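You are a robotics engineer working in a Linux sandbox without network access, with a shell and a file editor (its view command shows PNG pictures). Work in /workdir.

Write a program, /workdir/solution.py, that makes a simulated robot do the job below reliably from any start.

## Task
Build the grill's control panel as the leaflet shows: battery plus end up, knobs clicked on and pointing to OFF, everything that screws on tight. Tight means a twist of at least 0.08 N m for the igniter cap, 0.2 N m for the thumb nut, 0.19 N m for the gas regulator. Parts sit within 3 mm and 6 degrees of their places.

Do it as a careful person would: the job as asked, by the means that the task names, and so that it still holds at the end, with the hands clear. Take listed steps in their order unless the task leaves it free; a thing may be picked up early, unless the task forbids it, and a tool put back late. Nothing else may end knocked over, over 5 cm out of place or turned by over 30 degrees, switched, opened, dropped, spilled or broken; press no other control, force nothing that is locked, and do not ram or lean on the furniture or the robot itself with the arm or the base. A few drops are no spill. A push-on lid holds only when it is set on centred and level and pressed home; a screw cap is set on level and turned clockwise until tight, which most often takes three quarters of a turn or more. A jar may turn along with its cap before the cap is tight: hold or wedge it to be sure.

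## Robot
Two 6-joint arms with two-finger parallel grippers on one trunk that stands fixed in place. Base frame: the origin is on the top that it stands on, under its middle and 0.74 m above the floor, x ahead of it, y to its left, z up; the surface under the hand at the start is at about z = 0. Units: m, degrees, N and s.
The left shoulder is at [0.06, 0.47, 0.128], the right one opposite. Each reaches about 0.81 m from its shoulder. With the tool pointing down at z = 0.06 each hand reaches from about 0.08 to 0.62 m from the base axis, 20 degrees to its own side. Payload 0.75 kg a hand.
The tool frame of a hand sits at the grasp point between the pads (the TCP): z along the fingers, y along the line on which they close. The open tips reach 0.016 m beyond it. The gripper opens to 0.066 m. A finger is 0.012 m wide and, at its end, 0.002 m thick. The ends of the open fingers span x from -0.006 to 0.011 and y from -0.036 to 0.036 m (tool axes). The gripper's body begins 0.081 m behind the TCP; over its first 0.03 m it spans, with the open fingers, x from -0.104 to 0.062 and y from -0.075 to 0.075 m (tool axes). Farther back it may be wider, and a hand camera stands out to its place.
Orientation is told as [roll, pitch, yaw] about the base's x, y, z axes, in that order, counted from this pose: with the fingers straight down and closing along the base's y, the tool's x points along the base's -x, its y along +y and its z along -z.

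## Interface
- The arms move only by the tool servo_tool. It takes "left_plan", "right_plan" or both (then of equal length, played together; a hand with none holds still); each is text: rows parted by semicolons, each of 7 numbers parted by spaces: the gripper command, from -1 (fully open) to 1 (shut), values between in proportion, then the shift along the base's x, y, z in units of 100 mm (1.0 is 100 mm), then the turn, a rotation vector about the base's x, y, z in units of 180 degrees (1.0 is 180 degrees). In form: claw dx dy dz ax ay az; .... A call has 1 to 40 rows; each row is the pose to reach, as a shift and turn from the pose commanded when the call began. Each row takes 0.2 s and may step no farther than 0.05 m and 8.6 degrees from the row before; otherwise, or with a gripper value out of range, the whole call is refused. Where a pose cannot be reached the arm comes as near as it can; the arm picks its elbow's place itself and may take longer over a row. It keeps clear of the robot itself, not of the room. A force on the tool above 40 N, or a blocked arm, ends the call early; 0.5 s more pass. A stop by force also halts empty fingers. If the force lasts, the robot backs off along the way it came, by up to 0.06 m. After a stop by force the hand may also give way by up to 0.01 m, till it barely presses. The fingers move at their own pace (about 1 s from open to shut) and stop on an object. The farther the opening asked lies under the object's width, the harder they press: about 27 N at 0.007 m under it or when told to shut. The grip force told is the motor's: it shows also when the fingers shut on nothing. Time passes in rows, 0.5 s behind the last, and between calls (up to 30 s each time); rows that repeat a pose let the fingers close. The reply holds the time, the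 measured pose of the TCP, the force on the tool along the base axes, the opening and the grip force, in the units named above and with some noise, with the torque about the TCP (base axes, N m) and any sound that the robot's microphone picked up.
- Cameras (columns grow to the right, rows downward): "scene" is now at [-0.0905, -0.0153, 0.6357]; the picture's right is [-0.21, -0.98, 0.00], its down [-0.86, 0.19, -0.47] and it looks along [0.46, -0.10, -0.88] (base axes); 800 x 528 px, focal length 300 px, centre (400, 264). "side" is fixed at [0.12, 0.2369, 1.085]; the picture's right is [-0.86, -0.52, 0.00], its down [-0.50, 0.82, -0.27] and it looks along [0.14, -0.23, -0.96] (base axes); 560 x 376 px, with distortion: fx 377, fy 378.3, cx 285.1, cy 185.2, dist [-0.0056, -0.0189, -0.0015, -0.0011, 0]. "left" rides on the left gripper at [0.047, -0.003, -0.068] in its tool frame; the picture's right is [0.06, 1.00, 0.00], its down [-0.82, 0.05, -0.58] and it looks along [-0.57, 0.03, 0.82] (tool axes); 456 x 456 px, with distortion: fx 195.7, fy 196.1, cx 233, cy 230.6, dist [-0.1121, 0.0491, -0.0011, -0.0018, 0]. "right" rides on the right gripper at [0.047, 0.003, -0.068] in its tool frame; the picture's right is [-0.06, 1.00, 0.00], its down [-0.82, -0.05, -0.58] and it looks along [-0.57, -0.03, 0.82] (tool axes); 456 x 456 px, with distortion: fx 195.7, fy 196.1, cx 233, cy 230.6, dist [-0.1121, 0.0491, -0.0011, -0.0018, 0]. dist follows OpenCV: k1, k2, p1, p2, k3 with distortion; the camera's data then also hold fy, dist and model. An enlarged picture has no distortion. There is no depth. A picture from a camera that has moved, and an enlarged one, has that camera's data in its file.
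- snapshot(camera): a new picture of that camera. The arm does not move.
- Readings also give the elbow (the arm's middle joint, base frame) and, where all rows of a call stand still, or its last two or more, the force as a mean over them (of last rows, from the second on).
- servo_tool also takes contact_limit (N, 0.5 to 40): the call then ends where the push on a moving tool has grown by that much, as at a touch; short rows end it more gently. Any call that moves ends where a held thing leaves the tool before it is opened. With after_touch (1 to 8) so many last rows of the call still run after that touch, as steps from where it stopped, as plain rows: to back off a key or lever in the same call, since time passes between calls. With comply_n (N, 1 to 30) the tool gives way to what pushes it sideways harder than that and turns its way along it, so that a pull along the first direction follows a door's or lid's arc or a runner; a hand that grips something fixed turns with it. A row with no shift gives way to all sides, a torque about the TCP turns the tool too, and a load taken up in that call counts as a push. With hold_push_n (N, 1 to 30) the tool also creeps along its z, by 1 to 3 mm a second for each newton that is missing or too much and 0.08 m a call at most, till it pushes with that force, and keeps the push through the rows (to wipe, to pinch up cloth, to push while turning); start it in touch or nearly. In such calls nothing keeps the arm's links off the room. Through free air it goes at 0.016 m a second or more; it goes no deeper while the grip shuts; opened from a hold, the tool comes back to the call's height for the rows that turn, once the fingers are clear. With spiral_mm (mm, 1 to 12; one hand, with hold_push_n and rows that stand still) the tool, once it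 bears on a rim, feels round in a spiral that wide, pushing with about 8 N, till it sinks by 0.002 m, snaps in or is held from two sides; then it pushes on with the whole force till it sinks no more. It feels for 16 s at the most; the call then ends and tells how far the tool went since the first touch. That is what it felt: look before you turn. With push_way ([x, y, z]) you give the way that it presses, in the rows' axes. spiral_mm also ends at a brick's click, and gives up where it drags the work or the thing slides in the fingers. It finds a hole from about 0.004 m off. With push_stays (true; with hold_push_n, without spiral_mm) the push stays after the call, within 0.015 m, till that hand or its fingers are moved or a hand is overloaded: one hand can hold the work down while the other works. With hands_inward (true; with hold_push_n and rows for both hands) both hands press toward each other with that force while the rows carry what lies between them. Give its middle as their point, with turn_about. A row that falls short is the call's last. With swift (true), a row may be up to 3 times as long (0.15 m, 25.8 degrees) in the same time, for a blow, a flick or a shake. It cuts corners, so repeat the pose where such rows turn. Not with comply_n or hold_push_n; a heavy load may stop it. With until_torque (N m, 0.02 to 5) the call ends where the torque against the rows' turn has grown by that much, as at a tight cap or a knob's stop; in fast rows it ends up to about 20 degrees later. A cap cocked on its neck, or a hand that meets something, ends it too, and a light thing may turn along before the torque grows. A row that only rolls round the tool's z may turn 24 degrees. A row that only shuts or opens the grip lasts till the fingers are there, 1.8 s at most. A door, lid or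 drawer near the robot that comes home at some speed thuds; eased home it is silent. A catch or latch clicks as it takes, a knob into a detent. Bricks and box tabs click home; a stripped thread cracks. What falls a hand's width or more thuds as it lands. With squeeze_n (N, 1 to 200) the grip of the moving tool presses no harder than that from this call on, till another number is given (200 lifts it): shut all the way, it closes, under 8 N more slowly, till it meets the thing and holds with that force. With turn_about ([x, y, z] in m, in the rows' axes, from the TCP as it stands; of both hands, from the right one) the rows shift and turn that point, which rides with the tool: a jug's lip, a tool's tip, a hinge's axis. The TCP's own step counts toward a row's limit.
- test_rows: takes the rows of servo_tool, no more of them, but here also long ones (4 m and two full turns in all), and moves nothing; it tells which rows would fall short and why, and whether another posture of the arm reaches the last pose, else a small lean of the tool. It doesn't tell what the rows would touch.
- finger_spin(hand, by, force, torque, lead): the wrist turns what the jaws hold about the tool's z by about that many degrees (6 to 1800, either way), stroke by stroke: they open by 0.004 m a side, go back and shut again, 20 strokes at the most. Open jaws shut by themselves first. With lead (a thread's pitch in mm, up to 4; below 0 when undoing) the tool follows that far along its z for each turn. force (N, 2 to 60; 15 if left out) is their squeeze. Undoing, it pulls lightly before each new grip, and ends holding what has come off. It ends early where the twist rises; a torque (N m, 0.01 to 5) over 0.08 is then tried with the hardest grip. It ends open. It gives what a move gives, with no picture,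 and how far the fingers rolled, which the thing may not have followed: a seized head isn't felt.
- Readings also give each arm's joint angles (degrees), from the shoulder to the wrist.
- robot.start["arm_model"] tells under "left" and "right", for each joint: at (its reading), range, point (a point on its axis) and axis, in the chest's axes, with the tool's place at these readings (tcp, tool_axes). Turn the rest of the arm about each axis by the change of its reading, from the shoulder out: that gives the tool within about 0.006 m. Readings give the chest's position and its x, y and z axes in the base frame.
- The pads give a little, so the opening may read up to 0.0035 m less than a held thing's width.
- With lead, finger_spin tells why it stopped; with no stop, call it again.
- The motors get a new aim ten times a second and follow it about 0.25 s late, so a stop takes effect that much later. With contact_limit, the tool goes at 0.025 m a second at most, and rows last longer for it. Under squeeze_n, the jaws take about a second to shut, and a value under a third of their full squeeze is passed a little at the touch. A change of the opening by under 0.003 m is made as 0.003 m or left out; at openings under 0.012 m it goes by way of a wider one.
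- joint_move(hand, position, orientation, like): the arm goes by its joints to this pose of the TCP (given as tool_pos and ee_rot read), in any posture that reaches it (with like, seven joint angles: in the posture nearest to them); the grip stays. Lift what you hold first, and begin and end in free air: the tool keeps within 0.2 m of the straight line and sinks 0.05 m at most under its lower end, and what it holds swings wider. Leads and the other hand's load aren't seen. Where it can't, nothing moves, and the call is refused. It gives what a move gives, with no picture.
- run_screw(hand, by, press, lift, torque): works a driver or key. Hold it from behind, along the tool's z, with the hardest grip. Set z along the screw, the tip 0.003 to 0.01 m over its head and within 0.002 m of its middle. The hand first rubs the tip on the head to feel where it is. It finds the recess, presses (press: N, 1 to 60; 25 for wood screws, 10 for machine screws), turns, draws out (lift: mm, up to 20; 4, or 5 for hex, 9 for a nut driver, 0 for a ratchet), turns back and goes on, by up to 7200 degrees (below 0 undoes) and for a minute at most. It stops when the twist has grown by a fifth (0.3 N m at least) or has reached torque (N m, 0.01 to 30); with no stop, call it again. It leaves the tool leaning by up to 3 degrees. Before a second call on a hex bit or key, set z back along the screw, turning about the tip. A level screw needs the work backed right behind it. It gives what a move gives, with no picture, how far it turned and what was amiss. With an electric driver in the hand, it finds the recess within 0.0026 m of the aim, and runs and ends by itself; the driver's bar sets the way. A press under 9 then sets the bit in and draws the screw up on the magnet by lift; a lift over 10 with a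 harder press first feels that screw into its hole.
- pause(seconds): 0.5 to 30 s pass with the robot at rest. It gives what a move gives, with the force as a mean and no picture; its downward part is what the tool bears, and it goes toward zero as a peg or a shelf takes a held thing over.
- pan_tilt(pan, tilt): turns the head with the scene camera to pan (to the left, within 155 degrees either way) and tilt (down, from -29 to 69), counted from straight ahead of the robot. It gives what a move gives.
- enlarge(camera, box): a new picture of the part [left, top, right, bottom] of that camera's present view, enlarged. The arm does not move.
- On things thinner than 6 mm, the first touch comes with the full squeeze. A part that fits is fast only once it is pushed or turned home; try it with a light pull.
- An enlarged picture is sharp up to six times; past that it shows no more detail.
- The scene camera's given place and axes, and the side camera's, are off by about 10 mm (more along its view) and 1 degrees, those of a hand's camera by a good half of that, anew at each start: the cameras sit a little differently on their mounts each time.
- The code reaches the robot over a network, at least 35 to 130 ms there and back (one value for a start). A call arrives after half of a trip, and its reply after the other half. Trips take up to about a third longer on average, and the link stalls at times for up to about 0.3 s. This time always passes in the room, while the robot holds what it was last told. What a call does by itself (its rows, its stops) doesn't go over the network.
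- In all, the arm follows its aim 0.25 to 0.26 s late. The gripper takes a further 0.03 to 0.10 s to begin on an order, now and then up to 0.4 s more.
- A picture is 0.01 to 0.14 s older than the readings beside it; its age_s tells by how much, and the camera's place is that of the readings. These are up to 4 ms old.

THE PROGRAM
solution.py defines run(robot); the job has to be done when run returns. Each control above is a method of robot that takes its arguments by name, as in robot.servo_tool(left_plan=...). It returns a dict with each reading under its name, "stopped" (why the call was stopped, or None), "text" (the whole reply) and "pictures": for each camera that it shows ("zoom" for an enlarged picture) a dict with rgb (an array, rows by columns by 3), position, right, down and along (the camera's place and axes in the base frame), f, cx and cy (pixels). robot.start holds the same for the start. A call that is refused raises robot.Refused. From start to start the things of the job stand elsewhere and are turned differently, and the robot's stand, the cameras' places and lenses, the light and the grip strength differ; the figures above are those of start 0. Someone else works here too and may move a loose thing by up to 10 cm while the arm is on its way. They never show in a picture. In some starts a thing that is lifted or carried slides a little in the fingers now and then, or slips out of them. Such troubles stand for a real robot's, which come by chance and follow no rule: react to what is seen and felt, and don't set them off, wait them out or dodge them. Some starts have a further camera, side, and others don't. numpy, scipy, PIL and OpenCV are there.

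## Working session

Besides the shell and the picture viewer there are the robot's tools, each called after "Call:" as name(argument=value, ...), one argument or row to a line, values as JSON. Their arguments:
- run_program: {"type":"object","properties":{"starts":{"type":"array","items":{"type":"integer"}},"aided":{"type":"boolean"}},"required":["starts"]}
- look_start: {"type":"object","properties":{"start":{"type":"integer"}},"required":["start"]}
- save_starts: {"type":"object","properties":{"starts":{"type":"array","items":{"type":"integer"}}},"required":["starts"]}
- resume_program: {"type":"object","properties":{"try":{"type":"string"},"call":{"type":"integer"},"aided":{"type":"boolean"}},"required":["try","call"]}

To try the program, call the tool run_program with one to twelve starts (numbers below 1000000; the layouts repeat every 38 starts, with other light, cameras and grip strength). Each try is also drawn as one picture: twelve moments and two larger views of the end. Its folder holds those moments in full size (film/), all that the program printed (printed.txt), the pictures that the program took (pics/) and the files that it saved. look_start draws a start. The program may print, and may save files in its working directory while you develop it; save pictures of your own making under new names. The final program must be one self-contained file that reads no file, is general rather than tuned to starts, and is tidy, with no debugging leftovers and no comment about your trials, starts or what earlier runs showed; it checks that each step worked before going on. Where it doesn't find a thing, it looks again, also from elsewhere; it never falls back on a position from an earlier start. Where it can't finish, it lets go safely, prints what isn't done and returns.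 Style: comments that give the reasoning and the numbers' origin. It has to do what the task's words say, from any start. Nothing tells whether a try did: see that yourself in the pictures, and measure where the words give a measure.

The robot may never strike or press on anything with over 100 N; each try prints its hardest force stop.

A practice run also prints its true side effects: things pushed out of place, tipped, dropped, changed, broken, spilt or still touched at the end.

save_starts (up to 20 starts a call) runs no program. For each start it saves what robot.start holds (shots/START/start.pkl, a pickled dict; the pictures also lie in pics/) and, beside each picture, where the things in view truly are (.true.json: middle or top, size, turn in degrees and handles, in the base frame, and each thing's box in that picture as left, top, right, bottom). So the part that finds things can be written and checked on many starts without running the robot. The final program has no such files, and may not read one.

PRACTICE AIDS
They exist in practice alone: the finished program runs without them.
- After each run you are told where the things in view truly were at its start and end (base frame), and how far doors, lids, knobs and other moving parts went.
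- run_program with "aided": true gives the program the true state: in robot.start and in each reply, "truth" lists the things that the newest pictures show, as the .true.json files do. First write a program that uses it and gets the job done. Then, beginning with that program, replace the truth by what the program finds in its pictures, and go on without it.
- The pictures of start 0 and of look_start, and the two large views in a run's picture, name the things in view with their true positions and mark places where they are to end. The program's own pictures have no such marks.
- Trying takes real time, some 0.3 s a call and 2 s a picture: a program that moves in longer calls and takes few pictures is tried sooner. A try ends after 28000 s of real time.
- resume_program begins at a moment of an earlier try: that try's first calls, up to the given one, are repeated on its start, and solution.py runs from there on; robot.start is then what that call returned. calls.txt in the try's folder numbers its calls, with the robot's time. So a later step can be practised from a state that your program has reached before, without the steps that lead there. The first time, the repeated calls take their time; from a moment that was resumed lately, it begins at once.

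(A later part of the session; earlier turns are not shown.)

```bash
cd /workdir; ls; ls dev src; wc -l src/*.py dev/h.py; cat dev/build.py
```

```text
dev
pics
runs
shots
solution.py
src
start0
dev:
P.pkl
P_bezel.pkl
P_cap.pkl
P_knob.pkl
P_nut.pkl
P_regulator.pkl
__pycache__
allparts.py
build.py
cal.pkl
cfg.json
e1.py
e2.py
e3.py
e4.py
e5.py
e_base.py
e_base2.py
e_cal.py
e_fric.py
e_lag.py
e_map.py
e_mess.py
e_nut.py
e_piv.py
e_survey.py
ed.py
fallen.pkl
fing.pkl
geo_cal.py
geo_cal2.py
geo_fing.py
geo_fing2.py
geo_man.py
geo_man2.py
geo_parts.py
geo_roll.py
h.py
ins.py
lay.py
lg.sh
lib0.py
m0.png
m12.png
m16.png
m4.png
m8.png
man.pkl
mont.py
o0.txt
o1.txt
p.out
p2_backup.py
p2_backup2.py
parts.pkl
plot.py
rec0.pkl
rec1.pkl
refit.py
roll.pkl
showd.py
src_ctx5
sv.py
t1.py
t10.py
t11.py
t12.py
t13.py
t14.py
t15.py
t16.py
t17.py
t18.py
t19.py
t2.py
t20.py
t21.py
t21b.py
t21c.py
t22.py
t23.py
t24.py
t25.py
t26.py
t27.py
t28.py
t29.py
t3.py
t30.py
t31.py
t32.py
t33.py
t34.py
t35.py
t36.py
t37.py
t4.py
t5.py
t6.py
t7.py
t8.py
t9.py
v.png
v2.png
vt.py
zoomfits.pkl

src:
p0_head.py
p1_shape.py
p2_things.py
p3_arm.py
p4_bench.py
p5_survey.py
p6_plan.py
p7_job.py
    97 src/p0_head.py
   338 src/p1_shape.py
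   231 src/p2_things.py
   305 src/p3_arm.py
   113 src/p4_bench.py
   182 src/p5_survey.py
   242 src/p6_plan.py
   400 src/p7_job.py
   103 dev/h.py
  2011 total
# usage: build.py [experiment.py]  -> solution.py
import sys,glob
src=''.join(open(f).read() for f in sorted(glob.glob('/workdir/src/p*.py')))
for f in sys.argv[1:]: src+='\n\n'+open(f).read()
open('/workdir/solution.py','w').write(src); compile(src,'solution.py','exec'); print(len(src.splitlines()),'lines')
```

```bash
cd /workdir; cat src/p0_head.py src/p1_shape.py
```

```text
"""Builds the grill's control panel."""
import collections
import functools
import itertools

import cv2
import numpy as np
from scipy.optimize import least_squares
from scipy.spatial import ConvexHull
from scipy.spatial.transform import Rotation

# Lengths are in millimetres and angles in degrees throughout; only the calls to the robot convert.
# A pose is a 4 x 4 matrix.

X, Y, Z = np.eye(3)


def unit(v):
    v = np.asarray(v, float)
    return v / np.maximum(np.linalg.norm(v, axis=-1, keepdims=True), 1e-12)


def pose(at=(0, 0, 0), turn=(0, 0, 0)):
    """The pose at a point, turned by a rotation vector or a rotation matrix."""
    T = np.eye(4)
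    turn = np.asarray(turn, float)
    T[:3, :3] = turn if turn.ndim == 2 else cv2.Rodrigues(np.radians(turn))[0]
    T[:3, 3] = at
    return T


def inv(T):
    return pose(-T[:3, :3].T @ T[:3, 3], T[:3, :3].T)


def carry(T, points):
    return np.asarray(points, float) @ T[:3, :3].T + T[:3, 3]


def turn_of(R):
    return Rotation.from_matrix(R[:3, :3]).as_rotvec(degrees=True)


def gap(A, B):
    """Shift and turn, in the outer axes, that take pose A to pose B."""
    return np.r_[B[:3, 3] - A[:3, 3], turn_of(B[:3, :3] @ A[:3, :3].T)]


def moved(T, step):
    """The inverse of gap: pose T after a shift, and a turn about its own origin."""
    return pose(T[:3, 3] + step[:3], pose(turn=step[3:])[:3, :3] @ T[:3, :3])


def shifted(T, shift):
    return pose(T[:3, 3] + shift, T[:3, :3])


def yaw_of(T):
    return np.degrees(np.arctan2(T[1, 0], T[0, 0]))


def tilt_of(T):
    return angle_between(T[:3, 2], Z)


def angle_between(a, b):
    return np.degrees(np.arccos(np.clip(unit(a) @ unit(b), -1, 1)))


def swing(a, b):
    """The smallest turn that takes direction a to direction b."""
    return unit(np.cross(a, b)) * angle_between(a, b)


def wrap(angle, period=360.0):
    return (angle + period / 2) % period - period / 2


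def length(v):
    return float(np.linalg.norm(v))


def corners(xs, ys, zs):
    return np.array(list(itertools.product(xs, ys, zs)), float)


def euler(order, angles):
    return Rotation.from_euler(order, angles, degrees=True).as_matrix()


def spun(T, angle):
    """Pose T turned about its own z."""
    return T @ pose(turn=Z * angle)


class Setback(Exception):
    """A step did not go as planned; the text tells what was seen or felt."""


# ---------------------------------------------------------------------------------------------
# Shapes: what a thing looks like from any side
# ---------------------------------------------------------------------------------------------

class Shape:
    """A rigid thing made of convex solids and turned profiles, kept as points along its edges
    (to fit it to a picture), points on its faces (for its colours) and planes (for what it hides)."""

    def __init__(self, step=1.5):
        self.step = step
        self.edges = np.zeros((0, 13))      # point, direction, normals of both faces, rounding
        self.walls = np.zeros((0, 16))      # point on the axis, axes (3 x 3), radius, normal (r, z), side
        self.faces = np.zeros((0, 6))       # point, normal
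        self.paint = []                     # colour name of each face point
        self.solids = []                    # planes of each convex solid
        self.hulls = []                     # and its corners

    def _along(self, a, b, step=None):
        n = int(length(b - a) / (step or self.step) + 0.731)
        return a + (b - a) * ((np.arange(n) + 0.5) / max(n, 1))[:, None]

    def _edge(self, p, t, n1, n2, rounding=0.0):
        rows = np.empty((len(p), 13))
        rows[:, :3], rows[:, 3:6], rows[:, 6:9], rows[:, 9:12], rows[:, 12] = p, t, n1, n2, rounding
        self.edges = np.vstack([self.edges, rows])

    def _face(self, p, n, paint):
        self.faces = np.vstack([self.faces, np.hstack([p, np.broadcast_to(n, p.shape)])])
        self.paint += [paint] * len(p)

    def block(self, corners):
        """A convex solid that hides what is behind it and shows no edges of its own."""
        planes = ConvexHull(corners).equations
        self.solids.append(planes[np.sort(np.unique(planes.round(3) + 0.0, axis=0, return_index=True)[1])])
        self.hulls.append(np.asarray(corners, float))
        return self.solids[-1]

    def solid(self, corners, paint, rounding=0.0):
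        """The convex hull of the corners, grown by the rounding."""
        corners = np.array(corners, float)
        planes = self.block(corners)
        on = np.abs(corners @ planes[:, :3].T + planes[:, 3]) < 0.02
        for i, j in itertools.combinations(range(len(corners)), 2):
            sides = planes[on[i] & on[j], :3]
            if len(sides) == 2 and sides[0] @ sides[1] < 0.95:
                sides = sides[np.argsort(sides @ (1.0, 2.1, 4.3))]
                self._edge(self._along(corners[i], corners[j]), unit(corners[j] - corners[i]), *sides, rounding)
        for plane, ring in zip(planes, on.T):
            n, rim = plane[:3], corners[ring]
            u = unit(rim[1] - rim[0])
            uv = np.array([u, np.cross(n, u)])
            flat = (rim - rim[0]) @ uv.T
            grid = [self._along(lo[None], hi[None], 2 * self.step)[:, 0] for lo, hi in zip(flat.min(0), flat.max(0))]
            p = rim[0] + np.reshape(list(itertools.product(*grid)), (-1, 2)) @ uv
            self._face(p[(p @ planes[:, :3].T + planes[:, 3]).max(1) < 0.05] + n * rounding, n, paint)
        planes[:, 3] -= 0.7 * rounding
        return self

    def box(self, xs, ys, zs, paint, rounding=0.0):
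        spans = [(min(s) + rounding, max(s) - rounding) for s in (xs, ys, zs)]
        return self.solid(list(itertools.product(*spans)), paint, rounding)

    def turned(self, profile, paint, at=(0, 0, 0), axis=Z, hides=True):
        """A profile of (radius, height) points, listed up the outside, turned about an axis."""
        profile = np.array(profile, float)
        frame = pose(at, swing(Z, axis))
        R = frame[:3, :3]
        way = unit(np.diff(profile, axis=0))
        normals = np.c_[way[:, 1], -way[:, 0]]

        def ring(radius, step):
            a = np.linspace(0, 2 * np.pi, max(8, int(2 * np.pi * radius / step)), endpoint=False)
            return np.c_[np.cos(a), np.sin(a), 0 * a]

        for (r, h), before, after in zip(profile[1:-1], normals[:-1], normals[1:]):
            out = ring(r, self.step)
            self._edge(carry(frame, out * r + Z * h), np.cross(Z, out) @ R.T,
                       *[(out * n[0] + Z * n[1]) @ R.T for n in (before, after)])
        paints = [paint] * len(way) if isinstance(paint, str) else paint
        for a, b, n, name in zip(profile[:-1], profile[1:], normals, paints):
            for r, h in self._along(a, b, 2 * self.step):
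                out = ring(r, 2 * self.step)
                self._face(carry(frame, out * r + Z * h), (out * n[0] + Z * n[1]) @ R.T, name)
            if n[0] > 0.05:
                rows = [np.r_[carry(frame, Z * h), R.T.ravel(), r, n, side]
                        for r, h in self._along(a, b) for side in (-1, 1)]
                self.walls = np.vstack([self.walls] + rows)
                if hides:
                    out = ring(2.0, 1.0)
                    self.block(carry(frame, np.vstack([out * r + Z * h for r, h in (a, b)])))
        return self

    def line(self, points, normal):
        """A drawn outline that shows from the normal's side."""
        points = np.array(points, float)
        for a, b in zip(points[:-1], points[1:]):
            self._edge(self._along(a, b), unit(b - a), normal, normal)
        return self

    def stripe(self, xs, ys, z, paint, edges=True):
        """A stripe on a top face."""
        (x0, x1), (y0, y1) = xs, ys
        inset = (x1 - x0 > y1 - y0) * np.array([0, (y1 - y0) / 2, 0]) + (x1 - x0 <= y1 - y0) * X * (x1 - x0) / 2
        self._face(self._along((x0, y0, z) + inset, (x1, y1, z) - inset), Z, paint)
        return self.line([(x0, y0, z), (x1, y0, z), (x1, y1, z), (x0, y1, z), (x0, y0, z)], Z) if edges else self

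    def add(self, other, T):
        """Takes in another shape that stands at pose T."""
        def placed(rows, vectors):
            rows = rows.copy()
            for k in range(0, 3 * vectors, 3):
                rows[:, k:k + 3] = rows[:, k:k + 3] @ T[:3, :3].T + (T[:3, 3] if k == 0 else 0)
            return rows

        self.edges = np.vstack([self.edges, placed(other.edges, 4)])
        self.walls = np.vstack([self.walls, placed(other.walls, 4)])
        self.faces = np.vstack([self.faces, placed(other.faces, 2)])
        self.hulls = self.hulls + [carry(T, hull) for hull in other.hulls]
        self.paint = self.paint + other.paint
        self.solids = self.solids + [planes @ inv(T) for planes in other.solids]
        return self

    def bounds(self, margin=0.0):
        """The corners of the box around it."""
        points = np.vstack(self.hulls)
        return corners(*zip(points.min(0) - margin, points.max(0) + margin))

    def cloud(self):
        """Points all over it, about 5 mm apart."""
        points = np.vstack(self.hulls + [self.edges[:, :3], self.faces[:, :3]])
        return points[np.unique(np.round(points / 5), axis=0, return_index=True)[1]]

    def distance(self, points):
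        """How far each point lies outside, at the least."""
        return np.min([(planes[:, :3] @ points.T + planes[:, 3:]).max(0) for planes in self.solids], axis=0)

    def outline(self, eye):
        """Points and directions of the edges that face an eye, and which of them these are."""
        p, t, n1, n2, rounding = np.split(self.edges, [3, 6, 9, 12], axis=1)
        to_eye = unit(eye - p)
        f1, f2 = (n1 * to_eye).sum(1), (n2 * to_eye).sum(1)
        # A rounded edge shows where its surface turns away from the eye, or else at its middle.
        limb = unit(np.cross(t, to_eye))
        limb *= np.sign((limb * (n1 + n2)).sum(1))[:, None]
        crease = np.minimum(f1, f2) > 0
        p = p + rounding * np.where(crease[:, None], unit(n1 + n2), limb)
        shows = (np.maximum(f1, f2) > 0) & ~(crease & (rounding[:, 0] > 0.9))
        # A turned wall shows where it is seen edge on.
        centre, ex, ey, ez, r, nr, nz, side = np.split(self.walls, [3, 6, 9, 12, 13, 14, 15], axis=1)
        cx, cy, cz = (((eye - centre) * e).sum(1, keepdims=True) for e in (ex, ey, ez))
        cosine = (r - nz * cz / nr) / np.maximum(np.hypot(cx, cy), 1e-6)
        a = np.arctan2(cy, cx) + side * np.arccos(np.clip(cosine, -1, 1))
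        out = np.cos(a) * ex + np.sin(a) * ey
        return (np.vstack([p, centre + r * out]), np.vstack([t, nr * ez - nz * out]),
                np.r_[shows, np.abs(cosine[:, 0]) < 0.98])

    def hides(self, eye, points, margin=-0.25):
        """Which points lie behind one of the solids, these grown by the margin."""
        hidden = np.zeros(len(points), bool)
        rays = (points - eye).T
        for planes in self.solids:
            height = (planes[:, :3] @ eye + planes[:, 3] - margin)[:, None]
            rate = planes[:, :3] @ rays
            cut = -height / np.where(rate == 0, 1e-9, rate)
            enter = np.where(rate < 0, cut, 0).max(0)
            leave = np.where(rate >= 0, cut, 1).min(0)
            hidden |= enter < leave
        return hidden


# ---------------------------------------------------------------------------------------------
# Pictures, and fitting a shape to them
# ---------------------------------------------------------------------------------------------

SHRINK = 3      # searches run on a grid this many pixels wide


class View:
    """An enlarged (hence undistorted) picture with its camera's pose."""

    def __init__(self, picture, camera):
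        self.rgb = np.asarray(picture["rgb"])
        self.smooth = cv2.GaussianBlur(self.rgb.astype(np.float32), (0, 0), 0.9)
        self.camera = camera
        self.f = float(picture["f"])
        self.centre = np.array([picture["cx"], picture["cy"]], float) - 0.5
        self.size = np.array(self.rgb.shape[1::-1])

    def edge_field(self):
        """The direction of the edge at each place of a coarse grid, as a vector at twice its angle."""
        small = cv2.resize(self.smooth, None, fx=1 / SHRINK, fy=1 / SHRINK, interpolation=cv2.INTER_AREA)
        gx, gy = (cv2.Sobel(small, cv2.CV_32F, *d) / 8 for d in ((1, 0), (0, 1)))
        strength = (gx * gx + gy * gy).sum(2) + 40.0
        return np.dstack([(gx * gx - gy * gy).sum(2), 2 * (gx * gy).sum(2)]) / strength[..., None]

    def tint(self):
        """Red over blue, green over both, and brightness, as logarithms: a colour cast only shifts them."""
        r, g, b = np.moveaxis(np.log(self.smooth + 6), -1, 0)
        return np.dstack([r - b, g - (r + b) / 2, (r + g + b) / 3])

    def project(self, points):
        p = carry(inv(self.camera), points)
        return self.centre + self.f * p[..., :2] / np.maximum(p[..., 2:], 1.0)

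    def at_height(self, pixels, z):
        rays = (np.asarray(pixels) - self.centre) / self.f @ self.camera[:3, :2].T + self.camera[:3, 2]
        return self.camera[:3, 3] + rays * (z - self.camera[2, 3]) / rays[..., 2:]

    def silhouette(self, shape, T, margin=0.0):
        """The pixels that a shape at pose T covers, grown by a margin in millimetres."""
        mask = np.zeros(self.rgb.shape[:2], np.uint8)
        for hull in shape.hulls:
            points = carry(T, hull)
            depth = carry(inv(self.camera), points)[:, 2]
            if depth.min() > 20:
                rim = cv2.convexHull(np.round(np.clip(self.project(points), -2e4, 2e4)).astype(np.int32))
                cv2.fillConvexPoly(mask, rim, 1)
                cv2.polylines(mask, [rim], True, 1, 1 + int(2 * margin * self.f / depth.mean()))
        return mask > 0

    def covers(self, pixels, border=2):
        return ((pixels > border) & (pixels < self.size - 1 - border)).all(-1)

    def unhidden(self, shape, T, points, others):
        """Which points of a shape at pose T are in the picture and behind nothing."""
        eye = self.camera[:3, 3]
        world = carry(T, points)
        index = np.flatnonzero(self.covers(self.project(world)))
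        index = index[~shape.hides(carry(inv(T), eye), points[index])]
        for other, where, margin in others:
            back = inv(where)
            index = index[~other.hides(carry(back, eye), carry(back, world[index]), margin)]
        return index

    def outline(self, shape, T, others=()):
        """The visible edge points of a shape at pose T, and their directions, in its own frame."""
        p, t, shows = shape.outline(carry(inv(T), self.camera[:3, 3]))
        index = np.flatnonzero(shows)
        index = index[self.unhidden(shape, T, p[index], others)]
        return p[index], t[index], index

    def across(self, T, p, t):
        """Pixels of edge points, and the direction across the edge at each."""
        pixels = self.project(carry(T, p))
        along = unit(self.project(carry(T, p + 0.1 * t)) - pixels)
        return pixels, np.c_[-along[:, 1], along[:, 0]]

    def find_edges(self, pixels, normals, reach):
        """For each pixel, how far along its normal a colour step lies, and how clear it is (0 to 1)."""
        steps = np.arange(-int(reach) - 3, int(reach) + 4, dtype=float)
        line = pixels[:, None] + steps[:, None] * normals[:, None]
        profile = 0
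        for aside in (-2, 0, 2):
            grid = (line + aside * normals[:, None, ::-1] * (1, -1)).astype(np.float32)
            profile = profile + cv2.remap(self.smooth, grid, None, cv2.INTER_LINEAR, borderMode=cv2.BORDER_REPLICATE)
        slope = np.linalg.norm(profile[:, 2:] - profile[:, :-2], axis=2) / 6
        before, here, after = slope[:, :-2], slope[:, 1:-1], slope[:, 2:]
        offset = steps[2:-2] + np.clip(0.5 * (before - after) / np.minimum(before - 2 * here + after, -1e-6), -0.5, 0.5)
        # Grain gives slopes of about 1.5 grey levels a pixel; true edges give 5 to 100.
        clear = np.where((here >= before) & (here > after), here ** 2 / (here ** 2 + 30.0), 0) * (here > 2.0)
        best = np.argmax(clear * here ** 0.3 * np.exp(-(offset / reach) ** 2), axis=1)
        rows = np.arange(len(pixels))
        return offset[rows, best], clear[rows, best]


class Fit:
    """A fitted pose; support is the share of the expected edges that were found at it."""

    def __init__(self, T, support, count, information):
        self.T, self.support, self.count, self.information = T, support, count, information


def fit(shape, T, views, spread, others=(), reaches=(12, 8, 5, 3, 2.5, 2), expected=None):
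    """Moves a shape from pose T until its edges lie on those of the pictures (Gauss-Newton).
    spread tells how far each shift and turn, in the outer axes, may lie from the expected pose."""
    expected = T if expected is None else expected
    prior = np.diag(1 / np.square(np.array(spread, float)))
    information, support, count = prior, 0.0, 0
    for reach in reaches:
        rows, misses, weights = [], [], []
        for view, part in zip(views, shape if isinstance(shape, list) else itertools.repeat(shape)):
            p, t, _ = view.outline(part, T, others)
            if len(p) == 0:
                continue
            pixels, normals = view.across(T, p, t)
            offset, clear = view.find_edges(pixels, normals, reach)
            world = carry(T, p)
            q = carry(inv(view.camera), world)
            pull = np.c_[normals, -(normals * q[:, :2]).sum(1) / q[:, 2]] * view.f / q[:, 2:]
            pull = pull @ view.camera[:3, :3].T
            rows.append(np.c_[pull, np.radians(np.cross(world - T[:3, 3], pull))])
            misses.append(offset)
            weights.append(clear)
        if not rows:
            return Fit(T, 0.0, 0, prior)
        J, miss, clear = np.vstack(rows), np.concatenate(misses), np.concatenate(weights)
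        step, drift = np.zeros(6), gap(expected, T)
        for scale in np.geomspace(reach, max(reach / 4, 0.8), 5):
            # Neighbouring points err alike, so each counts as if it were good to about 2 pixels.
            weight = clear / (1 + ((miss - J @ step) / scale) ** 2) ** 2 / 4
            information = J.T @ (J * weight[:, None]) + prior
            step = np.linalg.solve(information, J.T @ (weight * miss) - prior @ drift)
        T = moved(T, step)
        support, count = float(np.mean(np.minimum(2 * clear, 1) * (np.abs(miss - J @ step) < 1.6))), len(miss)
    return Fit(T, support, count, information)


def search(shape, T, view, reach, others=()):
    """Slides a shape's outline over a picture, by up to reach millimetres. Returns how well the
    edge directions agree at the best place (0 to 1), and the pose moved there."""
    p, t, _ = view.outline(shape, T, others)
    if len(p) < 10:
        return 0.0, T
    pixels, n = view.across(T, p, t)
    middle = carry(T, p.mean(0))
    cells = np.round((pixels + 0.5) / SHRINK - 0.5).astype(int)
    low, high = cells.min(0), cells.max(0) + 1
    pad = int(min(reach * view.f / length(middle - view.camera[:3, 3]), 400) / SHRINK) + 1
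    pattern = np.zeros((*(high - low)[::-1], 2), np.float32)
    np.add.at(pattern, tuple((cells - low).T[::-1]), np.c_[n[:, 0] ** 2 - n[:, 1] ** 2, 2 * n[:, 0] * n[:, 1]])
    field = np.pad(view.edge_field, ((pad, pad + 1), (pad, pad + 1), (0, 0)))
    score = cv2.matchTemplate(field[low[1]:high[1] + 2 * pad, low[0]:high[0] + 2 * pad], pattern, cv2.TM_CCORR)
    _, best, _, at = cv2.minMaxLoc(score)
    there = view.at_height(view.project(middle) + (np.array(at) - pad) * SHRINK, middle[2])
    return best / len(p), shifted(T, there - middle)


def locate(shape, guesses, view, reach, spread, others=(), tries=3):
    """The best fit near any of the guessed poses."""
    found = sorted((search(shape, T, view, reach, others) for T in guesses), key=lambda each: -each[0])
    # A far shift changes the perspective, so the search is made once more from where it ended.
    starts = [search(shape, T, view, reach / 4, others)[1] for _, T in found[:tries]]
    return max((fit(shape, T, [view], spread, others) for T in starts), key=lambda each: each.support)
```

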